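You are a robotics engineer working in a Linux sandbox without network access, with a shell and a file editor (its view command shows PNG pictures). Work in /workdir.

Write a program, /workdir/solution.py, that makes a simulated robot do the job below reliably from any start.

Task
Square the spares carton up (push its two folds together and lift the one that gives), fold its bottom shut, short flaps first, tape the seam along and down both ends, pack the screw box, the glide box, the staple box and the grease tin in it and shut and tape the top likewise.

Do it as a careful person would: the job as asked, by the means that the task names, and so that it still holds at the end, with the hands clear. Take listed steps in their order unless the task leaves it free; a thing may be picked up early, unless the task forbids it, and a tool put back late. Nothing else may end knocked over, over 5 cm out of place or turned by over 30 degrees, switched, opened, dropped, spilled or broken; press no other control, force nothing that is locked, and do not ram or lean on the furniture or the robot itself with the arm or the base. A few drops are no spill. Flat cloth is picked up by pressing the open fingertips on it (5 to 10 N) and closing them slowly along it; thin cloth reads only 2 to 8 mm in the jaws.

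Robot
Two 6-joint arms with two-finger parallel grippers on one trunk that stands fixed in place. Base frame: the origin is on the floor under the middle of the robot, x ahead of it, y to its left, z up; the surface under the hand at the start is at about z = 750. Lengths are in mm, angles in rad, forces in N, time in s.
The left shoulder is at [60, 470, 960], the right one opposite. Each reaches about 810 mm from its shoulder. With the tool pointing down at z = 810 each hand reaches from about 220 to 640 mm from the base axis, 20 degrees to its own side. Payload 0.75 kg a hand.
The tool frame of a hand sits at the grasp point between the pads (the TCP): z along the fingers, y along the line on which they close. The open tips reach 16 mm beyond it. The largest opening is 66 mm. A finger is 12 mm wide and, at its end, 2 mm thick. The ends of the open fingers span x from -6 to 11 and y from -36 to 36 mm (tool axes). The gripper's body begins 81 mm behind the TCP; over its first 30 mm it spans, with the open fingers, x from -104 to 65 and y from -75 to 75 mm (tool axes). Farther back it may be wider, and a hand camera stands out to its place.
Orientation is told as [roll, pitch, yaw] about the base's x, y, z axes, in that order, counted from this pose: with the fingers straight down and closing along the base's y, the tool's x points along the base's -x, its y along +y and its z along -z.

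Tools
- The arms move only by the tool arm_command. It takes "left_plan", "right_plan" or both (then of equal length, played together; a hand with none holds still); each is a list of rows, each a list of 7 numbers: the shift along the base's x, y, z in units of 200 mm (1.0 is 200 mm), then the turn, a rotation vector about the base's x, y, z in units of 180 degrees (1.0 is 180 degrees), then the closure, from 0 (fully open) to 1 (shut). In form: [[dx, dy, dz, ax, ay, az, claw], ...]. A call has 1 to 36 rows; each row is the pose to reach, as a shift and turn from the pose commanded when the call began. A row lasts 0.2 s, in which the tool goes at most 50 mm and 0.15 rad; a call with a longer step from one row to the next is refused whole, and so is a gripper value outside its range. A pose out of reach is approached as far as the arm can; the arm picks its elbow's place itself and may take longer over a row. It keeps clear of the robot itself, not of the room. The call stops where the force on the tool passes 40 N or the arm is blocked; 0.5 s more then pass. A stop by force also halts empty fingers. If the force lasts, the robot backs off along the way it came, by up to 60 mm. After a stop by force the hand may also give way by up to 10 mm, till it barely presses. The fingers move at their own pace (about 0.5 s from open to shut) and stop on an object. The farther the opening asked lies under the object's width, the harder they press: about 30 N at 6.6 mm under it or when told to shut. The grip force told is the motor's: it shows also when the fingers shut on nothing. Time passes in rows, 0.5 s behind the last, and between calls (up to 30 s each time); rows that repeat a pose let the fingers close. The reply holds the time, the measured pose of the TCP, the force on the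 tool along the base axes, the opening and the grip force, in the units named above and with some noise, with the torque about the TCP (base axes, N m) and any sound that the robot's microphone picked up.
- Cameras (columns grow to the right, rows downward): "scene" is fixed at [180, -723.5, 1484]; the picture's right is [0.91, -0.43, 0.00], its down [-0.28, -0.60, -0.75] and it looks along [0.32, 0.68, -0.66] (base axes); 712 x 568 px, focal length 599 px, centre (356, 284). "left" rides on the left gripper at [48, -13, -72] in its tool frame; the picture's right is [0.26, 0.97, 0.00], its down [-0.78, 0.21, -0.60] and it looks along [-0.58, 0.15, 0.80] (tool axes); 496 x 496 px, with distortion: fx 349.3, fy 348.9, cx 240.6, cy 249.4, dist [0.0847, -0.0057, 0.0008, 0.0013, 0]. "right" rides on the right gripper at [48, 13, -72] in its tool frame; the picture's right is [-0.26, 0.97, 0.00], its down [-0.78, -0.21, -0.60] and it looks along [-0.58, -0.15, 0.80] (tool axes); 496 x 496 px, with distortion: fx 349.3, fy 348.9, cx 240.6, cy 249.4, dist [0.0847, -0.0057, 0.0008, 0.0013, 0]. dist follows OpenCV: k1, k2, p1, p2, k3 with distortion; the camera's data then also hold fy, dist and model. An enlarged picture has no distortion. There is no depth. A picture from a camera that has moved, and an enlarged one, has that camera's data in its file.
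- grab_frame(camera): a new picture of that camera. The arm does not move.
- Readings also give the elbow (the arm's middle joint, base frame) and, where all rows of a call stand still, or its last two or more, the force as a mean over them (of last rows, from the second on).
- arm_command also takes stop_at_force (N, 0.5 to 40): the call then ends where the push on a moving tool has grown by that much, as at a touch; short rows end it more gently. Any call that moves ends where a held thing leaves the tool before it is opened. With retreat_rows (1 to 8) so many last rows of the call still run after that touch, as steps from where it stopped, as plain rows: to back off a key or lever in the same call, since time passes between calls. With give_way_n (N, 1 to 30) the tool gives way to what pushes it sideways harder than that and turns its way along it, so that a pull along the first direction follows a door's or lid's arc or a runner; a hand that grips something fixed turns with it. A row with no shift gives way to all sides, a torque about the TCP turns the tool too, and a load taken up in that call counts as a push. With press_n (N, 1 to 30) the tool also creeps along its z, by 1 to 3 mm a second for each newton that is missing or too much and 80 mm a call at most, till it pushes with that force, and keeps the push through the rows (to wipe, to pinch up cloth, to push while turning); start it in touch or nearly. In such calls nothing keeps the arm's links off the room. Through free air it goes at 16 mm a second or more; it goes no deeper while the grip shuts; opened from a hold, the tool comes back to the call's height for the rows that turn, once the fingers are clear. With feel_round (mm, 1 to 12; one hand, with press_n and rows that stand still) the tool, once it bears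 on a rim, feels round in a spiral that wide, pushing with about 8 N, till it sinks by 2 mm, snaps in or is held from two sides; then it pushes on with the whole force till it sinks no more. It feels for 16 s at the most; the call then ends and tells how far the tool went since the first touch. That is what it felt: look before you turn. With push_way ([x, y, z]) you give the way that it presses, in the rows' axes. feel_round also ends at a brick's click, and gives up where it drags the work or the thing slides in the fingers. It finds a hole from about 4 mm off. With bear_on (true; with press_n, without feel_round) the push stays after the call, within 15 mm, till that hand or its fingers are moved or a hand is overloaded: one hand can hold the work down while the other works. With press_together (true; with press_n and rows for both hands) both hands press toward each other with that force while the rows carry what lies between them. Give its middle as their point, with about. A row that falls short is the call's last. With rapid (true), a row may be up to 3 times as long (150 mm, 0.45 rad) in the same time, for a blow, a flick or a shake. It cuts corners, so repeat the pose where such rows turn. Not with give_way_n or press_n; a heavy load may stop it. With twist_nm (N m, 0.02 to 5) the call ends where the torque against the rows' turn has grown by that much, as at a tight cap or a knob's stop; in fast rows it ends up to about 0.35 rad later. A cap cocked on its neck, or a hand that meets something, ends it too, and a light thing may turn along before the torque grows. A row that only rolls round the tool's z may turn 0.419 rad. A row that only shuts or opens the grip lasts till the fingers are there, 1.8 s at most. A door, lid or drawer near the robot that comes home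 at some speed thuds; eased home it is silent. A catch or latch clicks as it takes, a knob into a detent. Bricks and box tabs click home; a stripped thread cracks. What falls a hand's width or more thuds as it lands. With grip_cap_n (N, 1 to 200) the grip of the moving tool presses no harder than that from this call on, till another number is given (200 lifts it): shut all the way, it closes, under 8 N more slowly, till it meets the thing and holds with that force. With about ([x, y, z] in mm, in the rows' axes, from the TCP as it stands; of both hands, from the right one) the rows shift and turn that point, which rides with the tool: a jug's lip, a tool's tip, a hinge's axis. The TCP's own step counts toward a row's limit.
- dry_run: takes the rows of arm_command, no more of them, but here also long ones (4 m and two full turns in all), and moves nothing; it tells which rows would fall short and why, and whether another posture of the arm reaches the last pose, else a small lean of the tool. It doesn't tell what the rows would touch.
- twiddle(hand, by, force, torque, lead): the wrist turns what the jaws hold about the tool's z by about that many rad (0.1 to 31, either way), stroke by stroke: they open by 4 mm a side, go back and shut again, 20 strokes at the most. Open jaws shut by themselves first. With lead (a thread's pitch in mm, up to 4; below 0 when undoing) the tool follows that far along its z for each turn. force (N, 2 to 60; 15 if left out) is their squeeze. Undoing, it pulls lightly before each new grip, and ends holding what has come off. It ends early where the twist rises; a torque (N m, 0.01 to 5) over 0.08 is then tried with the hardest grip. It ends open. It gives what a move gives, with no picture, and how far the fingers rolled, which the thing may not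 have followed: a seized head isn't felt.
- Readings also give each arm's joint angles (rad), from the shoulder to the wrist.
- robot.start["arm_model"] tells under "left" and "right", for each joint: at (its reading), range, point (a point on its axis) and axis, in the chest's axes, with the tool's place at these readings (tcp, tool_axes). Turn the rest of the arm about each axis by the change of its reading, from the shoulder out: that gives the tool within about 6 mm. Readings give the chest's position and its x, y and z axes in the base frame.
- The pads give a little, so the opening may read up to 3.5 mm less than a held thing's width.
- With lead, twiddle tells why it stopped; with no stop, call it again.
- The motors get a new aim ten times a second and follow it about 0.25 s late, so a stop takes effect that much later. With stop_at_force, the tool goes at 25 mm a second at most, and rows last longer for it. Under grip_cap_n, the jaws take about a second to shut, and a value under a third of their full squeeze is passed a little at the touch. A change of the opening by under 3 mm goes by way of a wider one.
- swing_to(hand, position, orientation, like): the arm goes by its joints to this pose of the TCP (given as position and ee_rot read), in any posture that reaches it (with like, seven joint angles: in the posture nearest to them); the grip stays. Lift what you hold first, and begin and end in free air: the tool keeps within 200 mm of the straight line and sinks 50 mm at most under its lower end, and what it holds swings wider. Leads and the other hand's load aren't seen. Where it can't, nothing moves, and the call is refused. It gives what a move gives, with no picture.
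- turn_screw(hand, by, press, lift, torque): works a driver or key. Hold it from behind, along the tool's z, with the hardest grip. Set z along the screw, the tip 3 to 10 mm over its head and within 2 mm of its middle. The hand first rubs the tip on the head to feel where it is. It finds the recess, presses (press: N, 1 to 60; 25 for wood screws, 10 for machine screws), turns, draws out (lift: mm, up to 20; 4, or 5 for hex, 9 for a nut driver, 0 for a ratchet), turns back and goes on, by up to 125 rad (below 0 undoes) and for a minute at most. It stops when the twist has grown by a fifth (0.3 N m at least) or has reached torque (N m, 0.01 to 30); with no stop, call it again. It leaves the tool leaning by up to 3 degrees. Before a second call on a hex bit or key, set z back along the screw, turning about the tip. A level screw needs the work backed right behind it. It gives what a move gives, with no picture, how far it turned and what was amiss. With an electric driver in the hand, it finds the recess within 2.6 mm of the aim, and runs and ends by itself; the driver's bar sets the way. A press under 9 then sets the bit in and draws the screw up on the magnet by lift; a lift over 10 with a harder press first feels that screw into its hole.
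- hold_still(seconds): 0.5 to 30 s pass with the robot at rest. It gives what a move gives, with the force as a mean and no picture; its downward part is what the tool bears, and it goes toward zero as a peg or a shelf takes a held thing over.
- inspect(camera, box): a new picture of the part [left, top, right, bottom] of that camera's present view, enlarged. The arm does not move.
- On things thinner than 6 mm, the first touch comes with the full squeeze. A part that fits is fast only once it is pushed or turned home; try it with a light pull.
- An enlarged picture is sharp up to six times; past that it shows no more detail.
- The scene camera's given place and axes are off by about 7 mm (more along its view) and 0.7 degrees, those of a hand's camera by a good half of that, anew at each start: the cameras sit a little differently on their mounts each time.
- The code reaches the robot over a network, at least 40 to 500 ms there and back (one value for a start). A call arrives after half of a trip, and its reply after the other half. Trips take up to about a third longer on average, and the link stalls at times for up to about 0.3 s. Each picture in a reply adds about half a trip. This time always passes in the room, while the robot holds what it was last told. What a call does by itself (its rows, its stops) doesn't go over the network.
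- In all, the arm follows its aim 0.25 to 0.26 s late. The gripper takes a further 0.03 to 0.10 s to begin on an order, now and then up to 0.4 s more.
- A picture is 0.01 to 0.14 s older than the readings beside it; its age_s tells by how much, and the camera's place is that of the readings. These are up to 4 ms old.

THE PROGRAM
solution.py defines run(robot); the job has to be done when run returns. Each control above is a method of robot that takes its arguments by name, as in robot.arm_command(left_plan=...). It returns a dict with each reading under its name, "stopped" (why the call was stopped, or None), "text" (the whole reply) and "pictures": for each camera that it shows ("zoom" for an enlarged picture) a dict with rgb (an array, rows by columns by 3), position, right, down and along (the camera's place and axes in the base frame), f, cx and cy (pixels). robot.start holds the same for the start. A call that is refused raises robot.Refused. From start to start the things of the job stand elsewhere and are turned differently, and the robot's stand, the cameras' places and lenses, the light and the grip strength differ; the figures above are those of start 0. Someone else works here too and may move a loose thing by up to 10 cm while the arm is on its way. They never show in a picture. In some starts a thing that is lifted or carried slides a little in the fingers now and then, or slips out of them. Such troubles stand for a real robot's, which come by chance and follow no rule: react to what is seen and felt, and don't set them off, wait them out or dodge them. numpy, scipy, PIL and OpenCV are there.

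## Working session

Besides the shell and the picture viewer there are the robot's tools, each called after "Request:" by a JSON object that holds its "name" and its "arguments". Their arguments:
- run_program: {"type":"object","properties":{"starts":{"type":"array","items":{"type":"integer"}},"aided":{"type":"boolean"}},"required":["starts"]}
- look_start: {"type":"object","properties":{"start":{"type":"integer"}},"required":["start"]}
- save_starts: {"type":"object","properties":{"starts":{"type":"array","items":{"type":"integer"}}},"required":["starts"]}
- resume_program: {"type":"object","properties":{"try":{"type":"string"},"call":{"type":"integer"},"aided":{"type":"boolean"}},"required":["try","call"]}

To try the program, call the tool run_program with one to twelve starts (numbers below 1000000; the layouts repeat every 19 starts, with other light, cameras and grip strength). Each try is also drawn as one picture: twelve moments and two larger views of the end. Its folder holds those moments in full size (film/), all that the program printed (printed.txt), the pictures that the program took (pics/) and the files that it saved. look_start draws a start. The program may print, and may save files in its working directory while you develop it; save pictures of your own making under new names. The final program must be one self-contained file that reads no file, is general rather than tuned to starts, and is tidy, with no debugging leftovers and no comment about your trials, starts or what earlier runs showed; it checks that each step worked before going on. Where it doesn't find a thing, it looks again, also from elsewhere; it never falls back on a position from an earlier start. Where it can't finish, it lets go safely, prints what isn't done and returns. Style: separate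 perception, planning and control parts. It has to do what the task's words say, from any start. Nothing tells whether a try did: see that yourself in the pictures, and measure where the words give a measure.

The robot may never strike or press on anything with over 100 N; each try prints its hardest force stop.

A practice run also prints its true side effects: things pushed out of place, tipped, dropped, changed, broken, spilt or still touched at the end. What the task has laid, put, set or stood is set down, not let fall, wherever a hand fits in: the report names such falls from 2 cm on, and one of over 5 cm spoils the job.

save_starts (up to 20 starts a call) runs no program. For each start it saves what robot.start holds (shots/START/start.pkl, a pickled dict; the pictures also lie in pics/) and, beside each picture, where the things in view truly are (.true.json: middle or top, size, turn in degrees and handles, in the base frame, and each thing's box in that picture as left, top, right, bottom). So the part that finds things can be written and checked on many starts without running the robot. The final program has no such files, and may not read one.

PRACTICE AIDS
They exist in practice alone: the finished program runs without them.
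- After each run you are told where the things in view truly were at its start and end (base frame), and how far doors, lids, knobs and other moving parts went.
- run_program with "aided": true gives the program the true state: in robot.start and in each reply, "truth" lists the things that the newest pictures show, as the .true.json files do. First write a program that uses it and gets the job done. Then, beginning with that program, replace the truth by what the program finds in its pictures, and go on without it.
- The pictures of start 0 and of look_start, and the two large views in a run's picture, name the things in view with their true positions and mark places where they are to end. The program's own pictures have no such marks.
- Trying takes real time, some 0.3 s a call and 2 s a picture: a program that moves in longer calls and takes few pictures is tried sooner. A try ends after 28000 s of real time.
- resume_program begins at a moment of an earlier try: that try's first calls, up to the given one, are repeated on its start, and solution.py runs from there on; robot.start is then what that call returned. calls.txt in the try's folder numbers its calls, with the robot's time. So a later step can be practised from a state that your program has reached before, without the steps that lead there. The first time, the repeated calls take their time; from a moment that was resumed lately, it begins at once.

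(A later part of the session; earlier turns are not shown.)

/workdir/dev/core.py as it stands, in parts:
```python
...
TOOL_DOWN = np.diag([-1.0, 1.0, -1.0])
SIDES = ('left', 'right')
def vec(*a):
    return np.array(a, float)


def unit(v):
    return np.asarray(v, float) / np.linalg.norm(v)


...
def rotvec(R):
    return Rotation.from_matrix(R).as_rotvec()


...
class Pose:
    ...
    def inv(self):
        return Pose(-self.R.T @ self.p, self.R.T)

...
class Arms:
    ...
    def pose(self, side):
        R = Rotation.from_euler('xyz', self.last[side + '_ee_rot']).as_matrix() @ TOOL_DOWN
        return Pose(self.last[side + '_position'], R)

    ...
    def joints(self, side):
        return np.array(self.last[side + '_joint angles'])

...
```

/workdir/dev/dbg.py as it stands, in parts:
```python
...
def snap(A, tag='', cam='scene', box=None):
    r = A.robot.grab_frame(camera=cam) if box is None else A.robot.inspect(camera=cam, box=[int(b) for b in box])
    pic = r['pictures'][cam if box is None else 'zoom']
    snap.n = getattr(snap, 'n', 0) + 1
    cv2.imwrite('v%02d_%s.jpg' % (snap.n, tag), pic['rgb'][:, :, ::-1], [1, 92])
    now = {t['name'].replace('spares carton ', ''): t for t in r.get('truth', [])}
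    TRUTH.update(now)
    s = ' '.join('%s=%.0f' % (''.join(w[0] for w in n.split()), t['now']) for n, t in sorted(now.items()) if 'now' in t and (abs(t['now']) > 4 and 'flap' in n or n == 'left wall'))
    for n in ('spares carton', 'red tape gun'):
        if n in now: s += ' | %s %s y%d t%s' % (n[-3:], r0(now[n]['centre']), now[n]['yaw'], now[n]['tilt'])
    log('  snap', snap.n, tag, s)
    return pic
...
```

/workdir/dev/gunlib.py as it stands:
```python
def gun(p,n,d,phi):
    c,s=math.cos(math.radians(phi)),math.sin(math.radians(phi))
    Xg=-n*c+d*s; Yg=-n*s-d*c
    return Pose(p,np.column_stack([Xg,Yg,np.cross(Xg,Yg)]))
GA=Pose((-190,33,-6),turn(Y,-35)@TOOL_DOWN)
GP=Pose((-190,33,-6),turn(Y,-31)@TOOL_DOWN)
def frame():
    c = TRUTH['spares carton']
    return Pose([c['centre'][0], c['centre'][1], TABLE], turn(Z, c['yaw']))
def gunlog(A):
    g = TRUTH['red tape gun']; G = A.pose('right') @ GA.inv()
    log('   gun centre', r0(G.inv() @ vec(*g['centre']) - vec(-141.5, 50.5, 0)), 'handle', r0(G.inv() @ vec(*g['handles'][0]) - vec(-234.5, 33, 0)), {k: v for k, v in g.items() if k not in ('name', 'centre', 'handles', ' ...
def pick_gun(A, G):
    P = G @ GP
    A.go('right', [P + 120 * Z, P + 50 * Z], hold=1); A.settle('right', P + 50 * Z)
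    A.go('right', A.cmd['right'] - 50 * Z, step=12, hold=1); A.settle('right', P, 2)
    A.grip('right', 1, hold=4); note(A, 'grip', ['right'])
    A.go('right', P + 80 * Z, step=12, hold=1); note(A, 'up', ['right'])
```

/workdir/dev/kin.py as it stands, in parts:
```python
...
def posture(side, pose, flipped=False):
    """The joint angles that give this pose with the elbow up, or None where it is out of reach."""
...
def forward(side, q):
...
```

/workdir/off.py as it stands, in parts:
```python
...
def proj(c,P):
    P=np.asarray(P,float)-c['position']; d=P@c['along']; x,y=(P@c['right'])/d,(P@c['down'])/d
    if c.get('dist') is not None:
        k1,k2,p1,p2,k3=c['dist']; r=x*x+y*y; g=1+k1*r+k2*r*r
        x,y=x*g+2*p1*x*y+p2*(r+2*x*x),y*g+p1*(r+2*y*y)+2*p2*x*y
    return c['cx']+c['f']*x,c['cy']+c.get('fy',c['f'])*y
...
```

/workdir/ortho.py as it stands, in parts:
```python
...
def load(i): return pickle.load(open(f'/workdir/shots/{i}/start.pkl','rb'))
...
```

View /workdir/view/a.png

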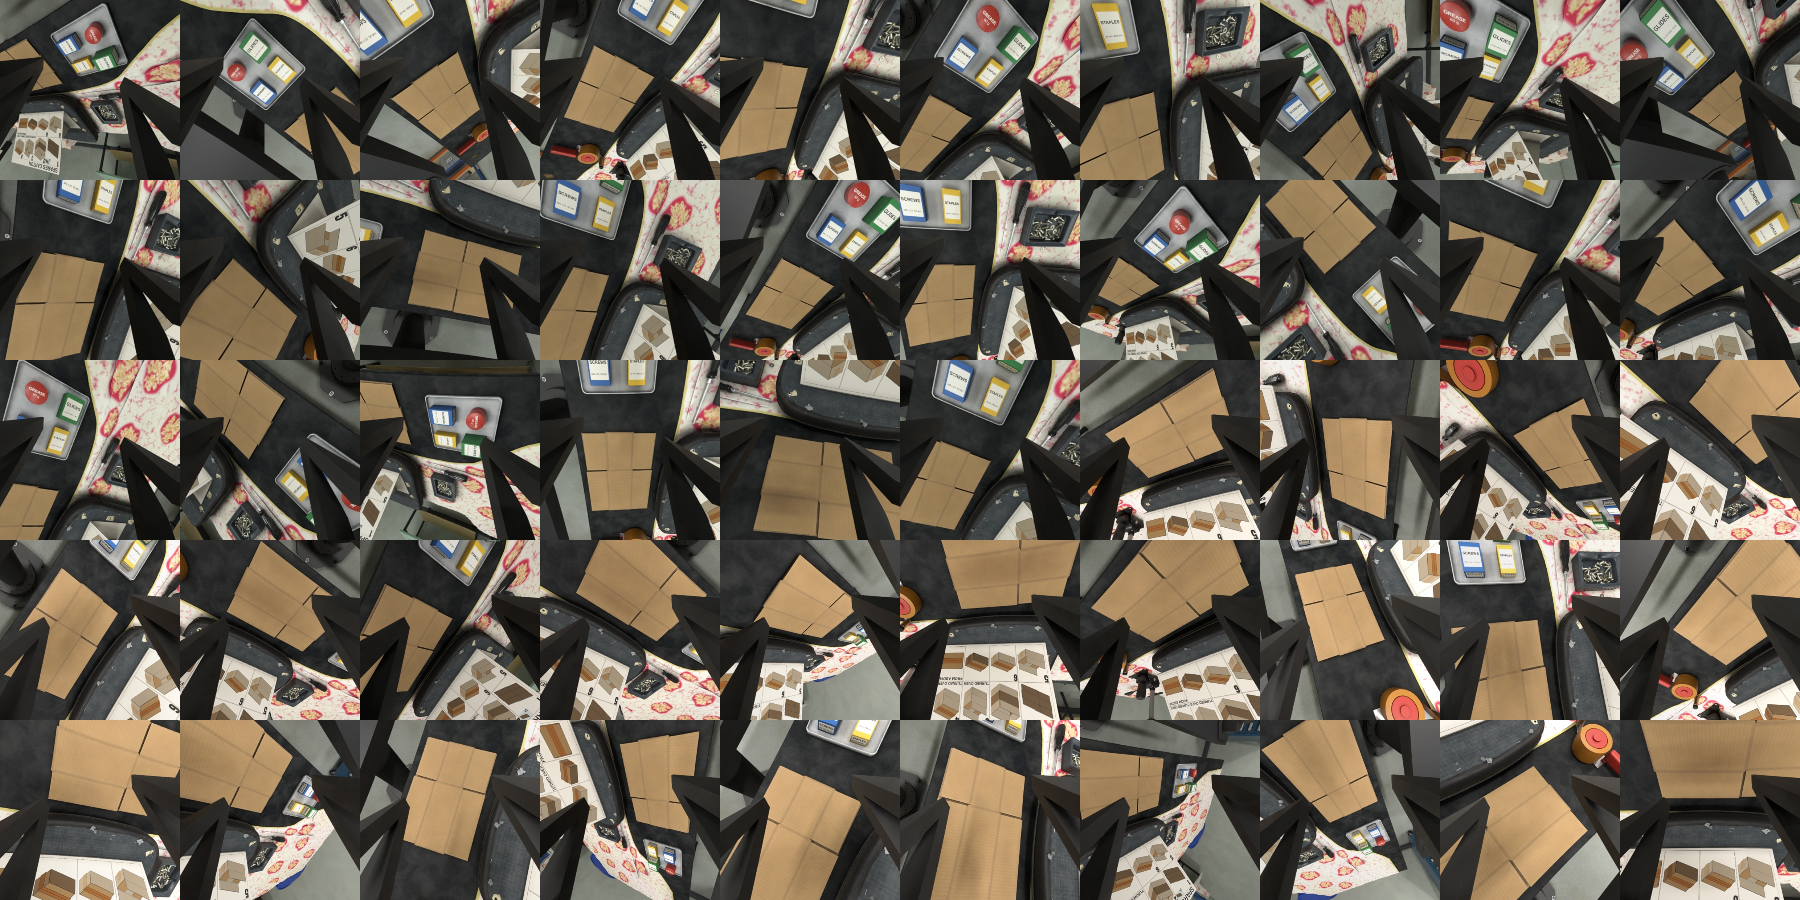

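```bash
cd /workdir; mkdir -p an; cat > an/ba.py <<'EOF'
import sys,pickle; sys.path.insert(0,'/workdir')
from off import *
from scipy.optimize import least_squares
from scipy.sparse import lil_matrix
run=sys.argv[1]
st,data=pickle.load(open(f'runs/{run}/cal.pkl','rb'))
pics=[st['pictures']['scene']]*0+[d['pic'] for d in data]
def campose(c): 
    R=np.column_stack([c['right'],c['down'],c['along']]); return Pose(c['position'],Rotation.from_matrix(R).as_matrix())
sift=cv2.SIFT_create(contrastThreshold=.015)
mask={}
for s in SIDES:
    m=np.max([d['pic']['rgb'].max(2) for d in data if d['side']==s],0); sd=np.percentile([d['pic']['rgb'].max(2) for d in data if d['side']==s],85,axis=0)
    mask[s]=cv2.erode((sd>75).astype('u1'),np.ones((7,7)))
feat=[]
for d in data:
    c=d['pic']; g=cv2.cvtColor(c['rgb'],cv2.COLOR_RGB2GRAY); g=(255*(g/255.)**.7).astype('u1')
    k,de=sift.detectAndCompute(g,mask[d['side']]); p=np.array([x.pt for x in k])+.25
    K=np.array([[c['f'],0,c['cx']],[0,c['fy'],c['cy']],[0,0,1]]); n=cv2.undistortPoints(p[:,None],K,c['dist'])[:,0]
    de=np.sqrt(de/de.sum(1,keepdims=True)); feat.append((n,de))
C=[campose(c) for c in pics]; N=len(C)
M=[]
for i in range(N):
  for j in range(i):
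    s=feat[i][1]@feat[j][1].T; a=s.argmax(1); b=s.argmax(0); so=np.sort(s,1)[:,-2:]
    ok=np.where((b[a]==np.arange(len(a)))&(np.sqrt(2-2*so[:,1]+1e-6)<.75*np.sqrt(2-2*so[:,0]+1e-6)))[0]
    if len(ok)<12: continue
    p,q=feat[i][0][ok],feat[j][0][a[ok]]
    u=np.c_[p,np.ones(len(p))]@C[i].R.T; v=np.c_[q,np.ones(len(p))]@C[j].R.T; t=C[j].p-C[i].p
    n=np.cross(u,t); e=np.abs((n*v).sum(1))/np.linalg.norm(n,axis=1)/np.linalg.norm(v,axis=1)
    g=e<.12
    if g.sum()<12: continue
    E,inl=cv2.findEssentialMat(p[g],q[g],np.eye(3),cv2.RANSAC,.999,1.2/350)
    if inl is None or inl.sum()<12: continue
    ok=ok[g][inl[:,0]>0]
    M+=[((i,x),(j,a[x])) for x in ok]
par={}
def find(x):
    while par.setdefault(x,x)!=x: par[x]=par[par[x]]; x=par[x]
    return x
for a,b in M: par[find(a)]=find(b)
tr={}
for x in list(par): tr.setdefault(find(x),[]).append(x)
tr=[t for t in tr.values() if len(t)>=3 and len({i for i,_ in t})==len(t)]
def tri(t,C):
    A=np.zeros((3,3)); b=np.zeros(3)
    for i,k in t:
        d=unit(C[i].R@np.r_[feat[i][0][k],1]); Q=np.eye(3)-np.outer(d,d); A+=Q; b+=Q@C[i].p
    return np.linalg.solve(A+1e-6*np.eye(3),b)
P=np.array([tri(t,C) for t in tr]); ok=(P[:,2]>600)&(P[:,2]<1150)&(P[:,0]>200)&(P[:,0]<1100)
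tr=[t for t,o in zip(tr,ok) if o]; P=P[ok]
ci=np.array([i for t in tr for i,k in t]); pi=np.array([n for n,t in enumerate(tr) for _ in t]); uv=np.array([feat[i][0][k] for t in tr for i,k in t])
print(len(tr),len(ci),np.bincount(ci,minlength=N))
R=np.array([c.R for c in C]); T=np.array([c.p for c in C]); R0,T0=R.copy(),T.copy()
def skew(v): 
    z=0*v[:,0]; return np.array([[z,-v[:,2],v[:,1]],[v[:,2],z,-v[:,0]],[-v[:,1],v[:,0],z]]).transpose(2,0,1)
import scipy.sparse as sp, scipy.sparse.linalg as sl
for it in range(40):
    d=P[pi]-T[ci]; x=np.einsum('nji,nj->ni',R[ci],d); r=(x[:,:2]/x[:,2:]-uv)*350
    s=max(.6,20*.8**it); w=1/np.sqrt(1+(r**2).sum(1)/s**2)/max(.5,s/2)
    D=np.zeros((len(r),2,3)); D[:,0,0]=D[:,1,1]=1; D[:,:,2]=-x[:,:2]/x[:,2:]; D*=(350/x[:,2]*w)[:,None,None]
    JP=D@R[ci].transpose(0,2,1); J=np.concatenate([-JP,JP@skew(d),JP],2)
    cols=np.c_[ci[:,None]*6+np.arange(6),6*N+pi[:,None]*3+np.arange(3)]
    Js=sp.csr_matrix((J.ravel(),(np.repeat(np.arange(2*len(r)),9),np.repeat(cols,2,0).ravel())),(2*len(r),6*N+3*len(P)))
    pw=np.r_[np.tile([1/100]*3+[1/.06**2]*3,N),np.full(3*len(P),1e-4)]
    pe=np.r_[np.c_[T-T0,Rotation.from_matrix(R@R0.transpose(0,2,1)).as_rotvec()].ravel(),np.zeros(3*len(P))]
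    H=(Js.T@Js+sp.diags(pw)).tocsc(); dx=-sl.spsolve(H,Js.T@(r*w[:,None]).ravel()+pw*pe)
    e=dx[:6*N].reshape(N,6); T+=e[:,:3]; R=Rotation.from_rotvec(e[:,3:]).as_matrix()@R; P+=dx[6*N:].reshape(-1,3)
print('median',np.median(np.linalg.norm(r,axis=1)))
good=np.bincount(ci[np.linalg.norm(r,axis=1)<1.2],minlength=N)
pickle.dump((R,T,good,P),open(f'an/{run}.pkl','wb'))
for i,d in enumerate(data):
    s=d['side']; l=d['last']; H=Pose(l[s+'_position'],Rotation.from_euler('xyz',l[s+'_ee_rot']).as_matrix()@TOOL_DOWN)
    Ht=Pose(T[i],R[i])@C[i].inv()@H
    if i%2==0: print(s[0],good[i],(Ht.p-H.p).round(1),np.degrees(H.R.T@rotvec(Ht.R@H.R.T)).round(1),np.array(l[s+'_joint angles'])[[0,1,3,4,5,6]])
EOF
time python3 an/ba.py 049_start16; python3 an/ba.py 049_start5 | head -8
```

```text
2455 13738 [263 134 150 316 334 425 363 422 430 154 289 265 143 540 203 452 280 251 257 229 460 244 232 199 222 271 170 166 338 443 273 420 341 419 164 223 152 169 276 133 229 361  89 375  23 147 297 302 119
 151 207 223]
median 0.21155012937120737
l 229 [-3.   6.5 -6.2] [-0.7  2.  -0.5] [-0.22 -0.41  1.9   0.41  1.66 -0.93]
l 134 [2.1 1.5 0.5] [-0.3  1.3  1.1] [ 0.63 -0.01  1.82 -0.04  0.84 -1.59]
l 300 [0.7 2.3 3. ] [-1.9  1.2  0.2] [ 0.86  0.38  1.27 -0.28  1.37 -0.64]
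l 345 [1.4 0.2 4.6] [-1.6  1.4  0.4] [ 0.8   0.29  1.42 -0.47  1.25 -0.94]
l 382 [-0.9  4.  -3.1] [-0.4  1.7  0.5] [ 0.07  0.    1.72  0.15  1.22 -1.26]
l 261 [0.5 1.1 5.2] [-2.4  0.9 -0.7] [ 1.14  0.5   1.04 -0.43  1.81 -0.41]
l 130 [-0.5 -3.7  5.6] [-0.   2.3 -0.1] [ 1.11  0.53  0.86 -0.57  1.42 -2.01]
l 177 [ 2.5  5.4 -0.4] [-2.1  1.1 -0.2] [ 0.83 -0.16  1.68  0.03  1.63 -0.41]
l 241 [-1.   7.  -3.8] [-0.8  2.   0.1] [ 0.07 -0.37  2.05  0.28  1.43 -0.99]
l 223 [0.9 3.4 0.3] [-1.6  1.7 -0.4] [ 0.65  0.58  0.85  0.04  1.73 -0.8 ]
l 433 [1.4 1.7 4.1] [-2.   1.3 -0.4] [ 0.69  0.14  1.4  -0.41  1.71 -0.67]
l 198 [-3.9  5.6 -5.1] [-1.8  1.   0.2] [ 0.25 -0.59  2.2   0.39  1.36 -0.1 ]
l 202 [-3.6 -6.5  8. ] [-0.5  2.4  0.1] [ 1.2   0.65  0.98 -0.93  1.26 -1.81]
r 149 [ 2.  -6.6 -2.4] [2.4 0.1 1.2] [ 1.14  0.48  0.9  -0.01  1.78  1.39]
r 306 [-0.3 -1.8 -1.5] [-1.4  1.9  0.8] [ 0.26 -0.45  2.01 -0.09  1.34 -0.97]
r 249 [-1.5 -2.2 -6.1] [ 2.3 -0.1  1. ] [0.73 0.22 1.23 0.47 1.33 1.33]
r 309 [ 4.5 -5.4 -6.5] [ 2.1 -1.   0.9] [ 1.29  0.59  0.81 -0.27  1.28  1.93]
r 140 [-1.9  2.4 -0.5] [-1.6  1.7  1. ] [-0.16 -0.42  2.19  0.46  1.42 -1.21]
r 128 [ 2.6 -6.8 -1.7] [ 2.3 -0.4  1. ] [ 1.17  0.52  1.02 -0.23  1.61  1.61]
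r 258 [ 0.1 -0.4 -8. ] [ 1.8 -1.6  0.7] [0.88 0.35 1.28 0.25 0.74 2.09]
r 215 [-3.3 -2.4 -0.7] [0.4 2.4 1.3] [ 0.35  0.46  1.02  0.23  1.86 -0.16]
r 83 [-4.1  0.  -3.1] [ 2.2 -0.3  1.3] [0.27 0.4  1.11 0.78 1.65 1.35]
r 21 [-5.4 -3.5 -4.7] [ 2.  -0.6  0.9] [0.59 0.76 0.75 0.76 1.55 1.47]
r 276 [-2.9  3.  -0.4] [-0.4  2.3  1.4] [-0.21 -0.27  1.85  0.82  1.89 -0.57]
r 110 [ 2.9 -5.9  0.4] [-2.5  0.1  0.8] [ 1.07  0.62  1.07 -0.87  1.72 -1.79]
r 191 [ 2.  -5.5 -2.2] [2.  1.3 1.2] [1.04 0.14 1.16 0.02 1.84 0.85]
Still running in the background as job /tmp/bash_jobs.1000/4068a937a237 (pid 1439).
real	7m29.946s
user	7m43.597s
sys	0m18.702s
```

```bash
cd /workdir; kill -- -$(cat /tmp/bash_jobs.1000/4068a937a237/pid); python3 - <<'EOF'
s=open('an/ba.py').read()
s=s.replace("dx=-sl.spsolve(H,Js.T@(r*w[:,None]).ravel()+pw*pe)","""g=Js.T@(r*w[:,None]).ravel()+pw*pe; n=6*N
    V=H[n:,n:].tobsr((3,3)); V=sp.bsr_matrix((np.linalg.inv(V.data),V.indices,V.indptr)).tocsr(); B=H[:n,n:].tocsr(); BV=B@V
    dc=-np.linalg.solve((H[:n,:n]-BV@B.T).toarray(),g[:n]-BV@g[n:]); dx=np.r_[dc,-V@(g[n:]+B.T@dc)]""")
open('an/ba.py','w').write(s)
EOF
export OMP_NUM_THREADS=1 OPENBLAS_NUM_THREADS=1; time timeout 300 python3 an/ba.py 049_start5 | head -8
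cat > an/fit.py <<'EOF'
import sys,pickle; sys.path.insert(0,'/workdir')
from off import *
from scipy.optimize import least_squares
def campose(c): 
    R=np.column_stack([c['right'],c['down'],c['along']]); return Pose(c['position'],Rotation.from_matrix(R).as_matrix())
I=[0,1,3,4,5,6]
def jac(s,q):
    P=forward(s,q); J=[]
    for i in I:
        e=np.zeros(7); e[i]=1e-5; Q=forward(s,q+e); J.append(np.r_[Q.p-P.p,rotvec(Q.R@P.R.T)]/1e-5)
    return np.array(J).T
def load(run):
    st,data=pickle.load(open(f'runs/{run}/cal.pkl','rb')); R,T,good,P=pickle.load(open(f'an/{run}.pkl','rb')); out=[]
    for i,d in enumerate(data):
        s=d['side']; l=d['last']; H=Pose(l[s+'_position'],Rotation.from_euler('xyz',l[s+'_ee_rot']).as_matrix()@TOOL_DOWN)
        q=np.array(l[s+'_joint angles']); J=jac(s,q); C=campose(d['pic'])
        Ht=Pose(T[i],R[i])@C.inv()@H
        out.append(dict(s=s,H=H,q=q,J=J,Ht=Ht,good=good[i],cmd=Pose(*d['cmd']),F=np.array(l[s+'_mean force']),M=np.array(l[s+'_moment'])))
    return out
if __name__=='__main__':
  for run in ('049_start16','049_start5'):
    D=load(run)
    for s in SIDES:
        E=[d for d in D if d['s']==s]
        print(run,s,'fk-read',np.mean([d['H'].p-forward(s,d['q']).p for d in E],0),np.std([d['H'].p-forward(s,d['q']).p for d in E],0),np.degrees(np.std([rotvec(d['H'].R@forward(s,d['q']).R.T) for d in E],0)))
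    E=[d for d in D if d['good']>60]
    def skew(v): return np.array([[0,-v[2],v[1]],[v[2],0,-v[0]],[-v[1],v[0],0]])
    def design(d,mode):
        A=np.zeros((6,7+2*12+12)); p=d['H'].p-vec(400,0,900); k=7+12*(d['s']=='right')
        A[:3,:3]=np.eye(3); A[:3,3:6]=-skew(p); A[3:,3:6]=np.eye(3); A[:3,6]=p
        A[:,k:k+6]=d['J']; A[:3,k+6:k+9]=d['H'].R; A[3:,k+9:k+12]=d['H'].R; A[:3,k+9:k+12]=-d['H'].R@skew(vec(-48,0,72))
        g=d['J'][2]-0*d['J'][2]; 
        com=d['H'].R@vec(-10,0,-110); tg=(d['J'][:3]+np.cross(d['J'][3:].T,com).T)[2]/1000
        if mode>0: A[:,31:37]=d['J']*tg
        if mode>1: A[:,37:43]=d['J']*np.tanh(tg/.01)
        return A
    W=np.array([1,1,1,300,300,300.])
    y=np.concatenate([np.r_[d['Ht'].p-d['H'].p,rotvec(d['Ht'].R@d['H'].R.T)]*W for d in E])
    for mode in range(3):
        A=np.vstack([design(d,mode)*W[:,None] for d in E])
        sig=np.r_[[30]*3,[.1]*3,.03,np.tile(np.r_[[.03]*6,[4]*3,[.007]*3],2),[.3]*6,[.03]*6]
        x=np.linalg.solve(A.T@A+np.diag(1/sig**2),A.T@y); r=(y-A@x).reshape(-1,6)/W
        print(' mode',mode,'rms',r[:,:3].std(0),np.degrees(r[:,3:].std(0)),'gauge',x[:3],np.degrees(x[3:6]),x[6].round(4))
        for k in (7,19): print('    off',np.degrees(x[k:k+6]),'cam',x[k+6:k+9],np.degrees(x[k+9:k+12]))
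        print('    flex',np.degrees(x[31:37]),'play',np.degrees(x[37:43]))
EOF
python3 an/fit.py
```

```text
1994 11001 [241 107  97 311 249 330 302 308 318 137 180 175  80 410 190 385 256 208 179 266 352 208 237 139 133 193 133 201 330 339 128 322 212 312 198 175 155 100 200  97 100 344  46 381  25  80 354 329  58
 119 139 133]
median 0.24503600721053992
l 213 [-8.9  5.8 -9. ] [-0.8  1.9 -0.6] [-0.23 -0.41  1.9   0.41  1.66 -0.93]
l 86 [-4.3  1.8 -3.7] [-0.3  1.3  1.1] [ 0.62 -0.01  1.82 -0.03  0.84 -1.61]
l 232 [-0.5 -2.7  2.2] [-2.3  1.1 -0.2] [ 0.86  0.37  1.28 -0.28  1.36 -0.63]
l 285 [-1.5 -1.7  1.6] [-1.8  1.7  0. ] [ 0.79  0.28  1.43 -0.46  1.24 -0.94]
l 293 [-6.7  3.5 -7.2] [-0.3  1.7  0.5] [ 0.07  0.    1.72  0.15  1.22 -1.26]
049_start16 left fk-read [ 0.06 -0.11 -0.  ] [0.28 0.24 0.33] [0.06 0.06 0.05]
049_start16 right fk-read [ 0.1   0.07 -0.01] [0.32 0.24 0.26] [0.06 0.05 0.05]
 mode 0 rms [0.25 0.25 0.43] [0.07 0.07 0.03] gauge [2.01 0.46 0.5 ] [-0.39  0.04  0.23] -0.0046
    off [ 1.13  0.19  0.07 -2.14 -0.05  0.94] cam [ 4.04  1.02 -3.68] [-0.32  0.37 -0.06]
    off [-0.18  0.08 -0.01 -0.41  1.96  1.06] cam [ 0.44 -0.76  2.62] [-0.07  0.09  0.07]
    flex [0. 0. 0. 0. 0. 0.] play [0. 0. 0. 0. 0. 0.]
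 mode 1 rms [0.25 0.24 0.42] [0.07 0.06 0.03] gauge [2.26 0.5  0.94] [-0.38 -0.    0.23] -0.0046
    off [ 1.14  0.15 -0.16 -2.12 -0.05  0.95] cam [ 4.03  1.04 -3.43] [-0.3   0.39 -0.06]
    off [-0.18  0.05 -0.23 -0.39  1.96  1.07] cam [ 0.43 -0.81  2.79] [-0.08  0.11  0.07]
    flex [-0.   -0.08 -0.86 -1.33  0.45 -0.97] play [0. 0. 0. 0. 0. 0.]
 mode 2 rms [0.24 0.24 0.42] [0.07 0.07 0.03] gauge [2.25 0.51 0.93] [-0.39 -0.    0.23] -0.0046
    off [ 1.14  0.09 -0.04 -2.12 -0.04  0.95] cam [ 4.04  1.04 -3.44] [-0.3   0.39 -0.06]
    off [-0.18 -0.02 -0.1  -0.38  1.97  1.06] cam [ 0.45 -0.81  2.78] [-0.08  0.11  0.07]
    flex [-0.   -0.07 -0.89 -1.73 -0.19 -0.24] play [-0.   -0.07  0.14  0.02  0.02 -0.01]
049_start5 left fk-read [-0.01 -0.07 -0.05] [0.22 0.2  0.29] [0.05 0.05 0.05]
049_start5 right fk-read [ 0.09  0.05 -0.11] [0.25 0.26 0.3 ] [0.07 0.05 0.06]
 mode 0 rms [0.34 0.32 0.32] [0.07 0.08 0.04] gauge [ 1.56 -9.42 -0.72] [-1.32 -0.28  0.45] 0.014
    off [ 0.54  0.09  0.09 -2.97  0.76  0.46] cam [-2.35 -2.6  -4.15] [-0.33 -0.04  0.  ]
    off [-0.33  0.04  0.15  2.47 -1.13  4.89] cam [-3.65  2.36  6.4 ] [-0.47  0.01  0.25]
    flex [0. 0. 0. 0. 0. 0.] play [0. 0. 0. 0. 0. 0.]
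 mode 1 rms [0.34 0.32 0.31] [0.07 0.08 0.04] gauge [ 1.71 -9.4  -0.42] [-1.32 -0.32  0.45] 0.014
    off [ 0.54  0.09 -0.02 -2.96  0.76  0.46] cam [-2.35 -2.6  -4.01] [-0.32 -0.03 -0.  ]
    off [-0.33  0.05  0.03  2.49 -1.12  4.89] cam [-3.66  2.33  6.54] [-0.48  0.02  0.25]
    flex [-0.   -0.   -0.4  -1.    0.62 -1.32] play [0. 0. 0. 0. 0. 0.]
 mode 2 rms [0.35 0.31 0.31] [0.07 0.08 0.04] gauge [ 1.71 -9.39 -0.46] [-1.32 -0.32  0.45] 0.0141
    off [ 0.54  0.04 -0.02 -2.96  0.76  0.46] cam [-2.38 -2.6  -3.98] [-0.32 -0.03  0.  ]
    off [-0.33  0.    0.03  2.48 -1.11  4.9 ] cam [-3.69  2.34  6.54] [-0.48  0.01  0.25]
    flex [-0.   -0.01 -0.36  0.22  0.94 -0.11] play [-0.   -0.04 -0.01 -0.05 -0.01 -0.02]
real	0m39.084s
user	0m40.049s
sys	0m1.004s
```

```bash
cd /workdir
cat > an/stiff.py <<'EOF'
from fit import *
for run in ('049_start16','049_start5'):
  D=load(run)
  for s in SIDES:
    E=[d for d in D if d['s']==s]
    dq=np.array([(posture(s,d['cmd'])-d['q'])[I] for d in E]); tau=np.array([d['J'].T@np.r_[d['F']/1000,d['M']] for d in E])
    print(run,s)
    for j in range(6):
        k=np.polyfit(dq[:,j],tau[:,j],1); print('  ',j,k,'res',np.std(tau[:,j]-np.polyval(k,dq[:,j])).round(3),'dq deg',np.degrees(np.percentile(dq[:,j],[0,25,50,75,100])),'tau',np.percentile(tau[:,j],[0,25,50,75,100]))
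EOF
cd an; cd ..; PYTHONPATH=an python3 an/stiff.py
```

```text
Traceback (most recent call last):
  File "/workdir/an/stiff.py", line 1, in <module>
    from fit import *
  File "/workdir/an/fit.py", line 2, in <module>
    from off import *
  File "/workdir/off.py", line 2, in <module>
    exec(open('/workdir/dev/core.py').read()); exec(open('/workdir/dev/kin.py').read())
    ~~~~^^^^^^^^^^^^^^^^^^^^^^^^^^^^^^^^^^^^^
  File "<string>", line 3, in <module>
ModuleNotFoundError: No module named 'cv2'
```

```bash
cd /workdir; python3 an/stiff.py
```

```text
049_start16 left
   0 [-82.22   0.39] res 0.698 dq deg [-0.03  0.2   0.3   0.43  0.64] tau [-1.59 -0.46 -0.09  0.29  1.92]
   1 [-0.64  0.18] res 0.725 dq deg [-2.06 -1.41 -1.15 -0.39  0.11] tau [-1.63 -0.03  0.26  0.68  1.28]
   2 [ 9.01 -0.5 ] res 2.52 dq deg [-0.42  0.48  1.1   1.6   2.55] tau [-3.75 -2.49 -1.21  2.64  3.32]
   3 [-0.23  0.02] res 0.206 dq deg [-2.5  -1.23 -0.76 -0.53  0.87] tau [-0.4  -0.12 -0.02  0.19  0.4 ]
   4 [-27.92  -0.69] res 1.868 dq deg [-2.65 -1.89 -1.14 -0.57  0.57] tau [-3.48 -1.53 -0.63  2.01  2.89]
   5 [ 0.95 -0.02] res 0.05 dq deg [-0.19  0.17  0.51  1.03  2.69] tau [-0.13 -0.03  0.    0.02  0.14]
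049_start16 right
   0 [16.43 -0.1 ] res 0.92 dq deg [-1.03 -0.21  0.21  0.45  1.58] tau [-1.87 -0.42 -0.02  0.29  2.25]
   1 [10.18  0.82] res 0.748 dq deg [-1.6  -1.05 -0.48 -0.08  0.49] tau [-0.25 -0.06  0.67  1.43  2.17]
   2 [-61.02   1.74] res 2.578 dq deg [-0.52  0.33  0.69  1.41  2.82] tau [-3.64 -2.25  1.79  3.18  4.31]
   3 [2.05 0.02] res 0.273 dq deg [-2.28 -1.11 -0.41  0.81  2.62] tau [-0.69 -0.11  0.03  0.16  0.47]
   4 [-4.32  0.54] res 2.045 dq deg [-2.65 -1.28 -0.71  0.02  0.64] tau [-2.74 -1.14  1.05  2.42  3.63]
   5 [0.15 0.  ] res 0.034 dq deg [-2.64 -0.77  0.03  0.37  2.41] tau [-0.06 -0.02  0.01  0.03  0.05]
049_start5 left
   0 [-48.34   0.22] res 0.747 dq deg [-0.15  0.27  0.41  0.52  0.97] tau [-1.65 -0.5  -0.29  0.27  1.91]
   1 [2.91 0.3 ] res 0.765 dq deg [-1.81 -1.27 -0.77 -0.25  0.8 ] tau [-1.7  -0.03  0.42  0.78  1.43]
   2 [-19.58   0.02] res 2.772 dq deg [-1.3   0.4   0.82  1.37  3.01] tau [-4.22 -2.38 -1.64  2.98  3.64]
   3 [0.39 0.04] res 0.234 dq deg [-2.67 -1.23 -0.9  -0.74  1.29] tau [-0.5  -0.13  0.05  0.2   0.48]
   4 [-10.75  -0.26] res 2.09 dq deg [-2.72 -1.33 -0.83 -0.31  0.66] tau [-3.72 -1.71 -1.07  2.18  3.25]
   5 [ 0.4 -0. ] res 0.041 dq deg [-1.28  0.16  0.54  1.    2.74] tau [-0.08 -0.02  0.01  0.02  0.1 ]
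049_start5 right
   0 [ 8.96 -0.07] res 0.91 dq deg [-0.51 -0.07  0.29  0.62  1.23] tau [-1.63 -0.4  -0.08  0.34  2.57]
   1 [14.47  0.85] res 0.871 dq deg [-1.89 -0.85 -0.57  0.1   0.94] tau [-0.9  -0.02  0.72  1.52  2.45]
   2 [-68.53   1.61] res 2.621 dq deg [-1.44 -0.05  0.63  1.6   2.56] tau [-4.05 -2.37  1.7   3.4   4.73]
   3 [ 4.39 -0.03] res 0.258 dq deg [-1.99 -1.03 -0.46  0.56  2.22] tau [-0.71 -0.13 -0.04  0.1   0.47]
   4 [19.32  0.88] res 2.139 dq deg [-2.65 -1.75 -0.76  0.04  0.57] tau [-3.12 -1.35  0.71  2.53  3.59]
   5 [-0.16  0.01] res 0.036 dq deg [-2.53 -0.49  0.15  0.51  2.3 ] tau [-0.06 -0.03  0.01  0.03  0.08]
```

```bash
cd /workdir; mkdir -p src; cat > src/a_geometry.py <<'EOF'
import math

import cv2
import numpy as np
from scipy.optimize import least_squares
from scipy.spatial.transform import Rotation

# ======================================================================================
# Geometry. Lengths are in mm; angles are in degrees, but for joints and rotation vectors.
# ======================================================================================

X, Y, Z = np.eye(3)
TABLE = 750.0
TOOL_DOWN = np.diag([-1.0, 1.0, -1.0])
SIDES = ('left', 'right')
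END = {'left': -1, 'right': 1}


class Trouble(Exception):
    """A step has not worked."""


def vec(*values):
    return np.array(values, float)


def unit(v):
    return np.asarray(v, float) / np.linalg.norm(v, axis=-1, keepdims=True)


def sin(degrees):
    return math.sin(math.radians(degrees))


def cos(degrees):
    return math.cos(math.radians(degrees))


def bearing(v):
    return math.degrees(math.atan2(v[1], v[0]))


def wrap(degrees, period=360):
    return (degrees + period / 2) % period - period / 2


def spin(vector):
    return cv2.Rodrigues(np.asarray(vector, float))[0]


def turn(axis, degrees):
    return spin(unit(axis) * math.radians(degrees))


def rotvec(R):
    return Rotation.from_matrix(R).as_rotvec()


def aim(z, y):
    """Tool axes with the fingers along z that close as nearly along y as they can."""
    z = unit(z)
    x = unit(np.cross(y, z))
    return np.column_stack([x, np.cross(z, x), z])


class Pose:
    def __init__(self, p=(0, 0, 0), R=np.eye(3)):
        self.p, self.R = np.array(p, float), np.array(R, float)

    def __matmul__(self, other):
        if isinstance(other, Pose):
            return Pose(self.p + self.R @ other.p, self.R @ other.R)
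        return np.asarray(other, float) @ self.R.T + self.p

    def __add__(self, shift):
        return Pose(self.p + shift, self.R)

    def __sub__(self, shift):
        return Pose(self.p - shift, self.R)

    @property
    def yaw(self):
        return bearing(self.R[:, 0])

    def inv(self):
        return Pose(-self.R.T @ self.p, self.R.T)

    def turned(self, axis, degrees, about):
        Q = turn(axis, degrees)
        return Pose(about + Q @ (self.p - about), Q @ self.R)

    def toward(self, other, share):
        return Pose(self.p + share * (other.p - self.p), spin(share * rotvec(other.R @ self.R.T)) @ self.R)

    def gap(self, other):
        return np.linalg.norm(other.p - self.p), np.linalg.norm(rotvec(other.R @ self.R.T))


def level(x, y, z, yaw):
    return Pose((x, y, z), turn(Z, yaw))


def tool_with(spot, at, R):
    """The tool pose with axes R that has this spot of the tool at this place."""
    return Pose(at - R @ np.asarray(spot, float), R)


# ======================================================================================
# Arm model
# ======================================================================================

SHOULDER = {'left': vec(60, 470, 960), 'right': vec(60, -470, 960)}
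UPPER_ARM, FOREARM, HAND = math.hypot(59.5, 300), 300.0, 199.7
JOINT_RANGE = np.array([[-3.05, 3.05], [-1.815, 1.22], [0.035, 3.1], [-3.05, 3.05], [-1.83, 2.2], [-3.05, 3.05]])


def forward(side, q):
    m = END[side]
    upper = spin(m * q[0] * Z) @ spin(q[1] * Y)
    fore = upper @ spin((q[2] - math.pi / 2) * Y)
    L = fore @ spin(m * q[3] * X) @ spin(q[4] * Y) @ spin(m * q[5] * X)
    wrist = SHOULDER[side] + upper @ vec(59.5, 0, 300) + FOREARM * fore[:, 0]
    return Pose(wrist + HAND * L[:, 0], np.column_stack([-L[:, 2], L[:, 1], L[:, 0]]))


def stretch(side, pose):
    return np.linalg.norm(pose.p - HAND * pose.R[:, 2] - SHOULDER[side])


def within_reach(side, pose, most=603.0):
    arm = pose.p - HAND * pose.R[:, 2] - SHOULDER[side]
    return pose - arm * max(0, 1 - most / np.linalg.norm(arm))


def posture(side, pose, flipped=False):
    """The joint angles, elbow up, that come nearest to this pose."""
    w = within_reach(side, pose).p - HAND * pose.R[:, 2] - SHOULDER[side]
    d = np.linalg.norm(w)
    waist, rise = math.atan2(w[1], w[0]), math.asin(w[2] / d)
    upper = rise + math.acos((UPPER_ARM ** 2 + d * d - FOREARM ** 2) / (2 * UPPER_ARM * d))
    fore = math.acos((FOREARM ** 2 + d * d - UPPER_ARM ** 2) / (2 * FOREARM * d)) - rise
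    lean = math.atan2(300, 59.5) - upper
    W = (spin(waist * Z) @ spin(fore * Y)).T @ np.column_stack([pose.R[:, 2], pose.R[:, 1], -pose.R[:, 0]])
    s, m = -1 if flipped else 1, END[side]
    roll, pitch = math.atan2(s * W[1, 0], -s * W[2, 0]), s * math.acos(np.clip(W[0, 0], -1, 1))
    return vec(m * waist, lean, fore - lean + math.pi / 2, m * roll, pitch, m * math.atan2(s * W[0, 1], s * W[0, 2]))


def leeway(side, pose):
    """How far, in rad, this pose is from a joint's stop, a straight wrist and a straight elbow."""
    q = posture(side, pose)
    stops = np.min(np.minimum(q - JOINT_RANGE[:, 0], JOINT_RANGE[:, 1] - q))
    return min(stops, q[4] - 0.1, (603 - stretch(side, pose)) / 100)


def by_joints(side, start, end, n=12):
    """Way points on a straight line whose turns are those of an even run of the joints."""
    a, b = posture(side, start), posture(side, end)
    return [Pose(start.p + s * (end.p - start.p), forward(side, a + s * (b - a)).R) for s in np.linspace(0, 1, n + 1)[1:]]


EOF
cat > src/b_camera.py <<'EOF'
# ======================================================================================
# Perception: cameras and their calibration
# ======================================================================================

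def joint_angles(reply, side):
    return np.delete(np.array(reply[side + '_joint angles'], float), 2)


def read_pose(reply, side):
    R = Rotation.from_euler('xyz', reply[side + '_ee_rot']).as_matrix() @ TOOL_DOWN
    return Pose(reply[side + '_position'], R)


class Picture:
    """A picture with its camera; eye is the camera's pose (x right, y down, z along the view)."""

    def __init__(self, data, camera, reply):
        self.rgb, self.camera = np.ascontiguousarray(data['rgb'][:, :, :3]), camera
        self.focal, self.centre = vec(data['f'], data.get('fy', data['f'])), vec(data['cx'], data['cy'])
        self.dist = np.array(data['dist'] if data.get('dist') is not None else np.zeros(5), float)
        axes = np.column_stack([data['right'], data['down'], data['along']])
        self.told = self.eye = Pose(data['position'], Rotation.from_matrix(axes).as_matrix())
        if camera in SIDES:
            self.joints, self.opening = joint_angles(reply, camera), reply[camera + '_opening']
            self.mount = read_pose(reply, camera).inv() @ self.told

    def project(self, points):
        """Pixel places of points in the base frame; NaN for those behind the camera."""
        q = (np.asarray(points, float) - self.eye.p) @ self.eye.R
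        depth = np.where(q[..., 2] > 5, q[..., 2], np.nan)
        x, y = q[..., 0] / depth, q[..., 1] / depth
        k1, k2, p1, p2, _ = self.dist
        r = x * x + y * y
        gain = 1 + k1 * np.minimum(r, 2) + k2 * np.minimum(r, 2) ** 2
        bent = np.stack([x * gain + 2 * p1 * x * y + p2 * (r + 2 * x * x), y * gain + p1 * (r + 2 * y * y) + 2 * p2 * x * y], -1)
        return bent * self.focal + self.centre - 0.5

    def sight(self, pixels):
        """Directions through these pixels, in the camera's axes."""
        flat = (np.asarray(pixels, float).reshape(-1, 1, 2) + 0.5 - self.centre) / self.focal
        flat = cv2.undistortPoints(flat, np.eye(3), self.dist)[:, 0]
        return unit(np.c_[flat, np.ones(len(flat))])

    def on_plane(self, pixels, z):
        rays = self.sight(pixels) @ self.eye.R.T
        return self.eye.p + rays * ((z - self.eye.p[2]) / rays[:, 2:])


class Calibration:
    """The zero errors of the joints and the mounting errors of the cameras."""

    ARM_SPREAD = np.r_[np.radians([1, 0.3, 0.3, 3, 2, 4]), [4] * 3, np.radians([0.4] * 3)]
    SPREAD = np.r_[ARM_SPREAD, ARM_SPREAD, [8] * 3, np.radians([0.7] * 3)]

    def __init__(self):
        self.errors = np.zeros(30)

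    def zero(self, side):
        return self.errors[12 * SIDES.index(side):][:6]

    def eye(self, picture):
        if picture.camera not in SIDES:
            return picture.told @ Pose(self.errors[24:27], spin(self.errors[27:]))
        side = picture.camera
        mount = self.errors[12 * SIDES.index(side) + 6:]
        return forward(side, picture.joints + self.zero(side)) @ picture.mount @ Pose(mount[:3], spin(mount[3:6]))

    @staticmethod
    def _features(picture):
        grey = cv2.cvtColor(picture.rgb, cv2.COLOR_RGB2GRAY)
        grey = (255 * (grey / 255.0) ** 0.7).astype(np.uint8)
        spots, looks = cv2.SIFT_create(2500, contrastThreshold=0.015).detectAndCompute(grey, None)
        if looks is None or len(spots) < 2:
            return np.zeros((2, 3)) + Z, np.zeros((2, 128), np.float32)
        return picture.sight(np.array([s.pt for s in spots]) - 0.25), np.sqrt(looks / looks.sum(1, keepdims=True))

    @staticmethod
    def _skew(base, u, v):
        """The angle by which two rays from the ends of a base line miss each other."""
        spread = np.sum(np.cross(base, u) ** 2 + np.cross(base, v) ** 2, -1)
        return np.sum(base * np.cross(u, v), -1) / np.sqrt(spread + 1e-9)

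    def _match(self, first, second, features_1, features_2):
        likeness = features_1[1] @ features_2[1].T
        best, back = likeness.argmax(1), likeness.argmax(0)
        distance = np.sqrt(np.maximum(2 + 2 * np.partition(-likeness, 1, axis=1)[:, :2], 0))
        sure = np.flatnonzero((back[best] == np.arange(len(best))) & (distance[:, 0] < 0.78 * distance[:, 1]))
        u, v = features_1[0][sure], features_2[0][best[sure]]
        skew = self._skew(second.told.p - first.told.p, u @ first.told.R.T, v @ second.told.R.T)
        near = (np.abs(skew) < 0.1) & (np.linalg.norm(u - v, axis=1) > 0.01)
        u, v = u[near], v[near]
        if len(u) >= 12:
            _, fits = cv2.findEssentialMat(u[:, :2] / u[:, 2:], v[:, :2] / v[:, 2:], np.eye(3), cv2.RANSAC, 0.99, 0.004, 300)
            if fits is not None and fits.sum() >= 10:
                keep = np.flatnonzero(fits)
                keep = keep[::len(keep) // 60 + 1]
                return u[keep], v[keep]
        return u[:0], v[:0]

    def fit(self, pictures):
        """Fits the errors to what the pictures have in common. Returns how unsure the hands' places remain (mm)."""
        features = [self._features(p) for p in pictures]
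        pairs = [(i, j, *self._match(pictures[i], pictures[j], features[i], features[j]))
                 for i in range(len(pictures)) for j in range(i) if pictures[i].told.gap(pictures[j].told)[0] > 25]
        first, second = (np.concatenate([np.full(len(p[2]), p[k]) for p in pairs]) for k in (0, 1))
        u, v = (np.concatenate([p[k] for p in pairs]) for k in (2, 3))

        def misses(x):
            self.errors = x * self.SPREAD
            eyes = [self.eye(p) for p in pictures]
            place, axes = np.array([e.p for e in eyes]), np.array([e.R for e in eyes])
            return 350 * self._skew(place[second] - place[first], np.einsum('nij,nj->ni', axes[first], u),
                                    np.einsum('nij,nj->ni', axes[second], v))

        x = np.zeros(30)
        for scale in np.r_[np.geomspace(12, 0.5, 12), [0.5] * 4]:
            miss = misses(x)
            slope = np.column_stack([(misses(x + 1e-4 * e) - miss) / 1e-4 for e in np.eye(30)])
            weighted = slope.T / (4 * scale ** 2 + 4 * miss ** 2)
            sureness = weighted @ slope + np.eye(30)
            x -= np.linalg.solve(sureness, weighted @ miss + x)
        self.errors = x * self.SPREAD
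        for picture in pictures:
            picture.eye = self.eye(picture)
        doubt = (np.sqrt(np.diag(np.linalg.inv(sureness))) * self.SPREAD)[:24].reshape(2, 12)
        return np.linalg.norm(doubt[:, :5] * [500, 500, 350, 200, 200], axis=1).max()


EOF
cat > lib.py <<'EOF'
import os; os.environ['OMP_NUM_THREADS']=os.environ['OPENBLAS_NUM_THREADS']='1'
import glob,pickle,json,time,sys
for f in sorted(glob.glob('/workdir/src/*.py')): exec(compile(open(f).read(),f,'exec'))
np.set_printoptions(precision=2,suppress=True,linewidth=200)
def trace(side, ways, show=True, n=8):
    q0=None; worst=9; fast=0
    for i,(a,b) in enumerate(zip(ways[:1]+ways[:-1],ways)):
        for s in np.linspace(0,1,n+1)[1:]:
            P=a.toward(b,s); q=posture(side,P)
            if q0 is not None: fast=max(fast,np.abs(q-q0).max())
            q0=q; worst=min(worst,leeway(side,P))
        if show: print(i,P.p.round(),round(stretch(side,P)),q)
    return round(worst,2),round(fast,2)
def grid(ims,cols,h=None,out='/workdir/view/a.png'):
    h=h or ims[0].shape[0]; ims=[cv2.resize(i,(int(i.shape[1]*h/i.shape[0]),h),interpolation=cv2.INTER_AREA if i.shape[0]>h else cv2.INTER_CUBIC) for i in ims]
    rows=[np.hstack(ims[i:i+cols]) for i in range(0,len(ims),cols)]; W=max(r.shape[1] for r in rows)
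    cv2.imwrite(out,np.vstack([np.pad(r,((0,0),(0,W-r.shape[1]),(0,0))) for r in rows])[:,:,::-1])
EOF
cat > an/cal2.py <<'EOF'
exec(open('/workdir/lib.py').read())
for run in ('049_start16','049_start5'):
    st,data=pickle.load(open(f'runs/{run}/cal.pkl','rb'))
    P=[Picture(d['pic'],d['side'],d['last']) for d in data]; S=Picture(st['pictures']['scene'],'scene',st)
    rng=np.random.default_rng(0); ref=None
    for n in (18,7,7,7,5,5,5):
        sub=[P[i] for i in rng.choice(26,n,False)]+[P[26+i] for i in rng.choice(26,n,False)]+[S]
        C=Calibration(); t=time.time(); d=C.fit(sub); t=time.time()-t
        T=np.array([forward(p.camera,p.joints+C.zero(p.camera)).p for p in P]); ref=T if ref is None else ref
        e=np.linalg.norm(T-ref,axis=1)
        print(n,'%.1fs doubt %.2f err %.2f %.2f'%(t,d,e.mean(),e.max()),np.degrees(C.zero('left')),np.degrees(C.zero('right')),C.errors[24:27].round(0))
EOF
python3 an/cal2.py
```

```text
18 48.0s doubt 0.34 err 0.00 0.00 [ 1.03 -0.02  0.25 -2.01  0.04  1.03] [-0.03  0.07 -0.02 -0.4   1.99  1.23] [-3. -4.  4.]
7 9.4s doubt 1.23 err 1.48 2.63 [ 1.08 -0.16  0.14 -2.19  0.13  1.08] [-0.04  0.21 -0.36 -0.48  2.09  1.28] [-1. -3.  2.]
7 9.4s doubt 1.11 err 1.34 2.41 [ 1.04 -0.04  0.34 -2.02  0.11  1.16] [ 0.01  0.46 -0.36 -0.46  2.01  1.29] [-0. -1.  6.]
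7 9.0s doubt 1.16 err 1.18 1.62 [ 0.99  0.15  0.24 -2.04  0.01  0.95] [ 0.09 -0.08  0.07 -0.44  1.99  1.33] [ 1. -1.  1.]
5 5.6s doubt 2.11 err 2.83 3.80 [ 0.79  0.2  -0.06 -2.14 -0.01  0.81] [-0.3   0.13 -0.21 -0.61  1.83  0.82] [ 0. -1. -0.]
5 7.3s doubt 1.76 err 1.19 1.95 [ 0.83 -0.    0.33 -1.95 -0.23  0.82] [-0.05  0.06 -0.16 -0.48  2.06  1.13] [-1. -1.  3.]
5 5.6s doubt 2.10 err 1.49 2.52 [ 1.13  0.23  0.18 -1.99 -0.04  1.06] [ 0.09  0.06 -0.11 -0.36  2.11  1.52] [ 1. -1.  3.]
18 30.6s doubt 0.36 err 0.00 0.00 [ 0.41  0.03  0.17 -2.84  0.71  0.53] [-0.29  0.22 -0.3   2.37 -0.9   5.16] [-1.  3. 15.]
7 10.9s doubt 1.31 err 2.15 3.46 [ 0.56  0.31  0.12 -2.97  0.77  0.68] [-0.33  0.12  0.27  2.46 -1.17  4.99] [-1.  4. 15.]
7 9.5s doubt 1.19 err 1.59 2.35 [ 0.66  0.13  0.1  -2.93  0.84  0.97] [-0.29 -0.07  0.14  2.45 -1.    4.9 ] [-1.  1. 16.]
7 8.2s doubt 1.38 err 1.24 2.12 [ 0.41 -0.03  0.27 -2.69  0.86  0.53] [-0.33  0.41 -0.29  2.48 -0.93  4.94] [ 1.  3. 14.]
5 4.6s doubt 2.19 err 1.59 2.58 [ 0.58  0.05  0.06 -2.78  0.91  0.37] [-0.29  0.04  0.16  2.58 -1.1   5.48] [-2.  0. 13.]
5 6.1s doubt 1.96 err 1.50 2.23 [ 0.45  0.19  0.21 -2.76  0.64  0.64] [-0.49  0.17 -0.08  2.53 -0.88  5.14] [-1.  1. 11.]
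5 5.4s doubt 2.01 err 1.46 2.66 [ 0.67  0.14  0.08 -3.03  0.68  1.27] [-0.39  0.19 -0.09  2.38 -1.25  4.55] [-4. -0. 13.]
```

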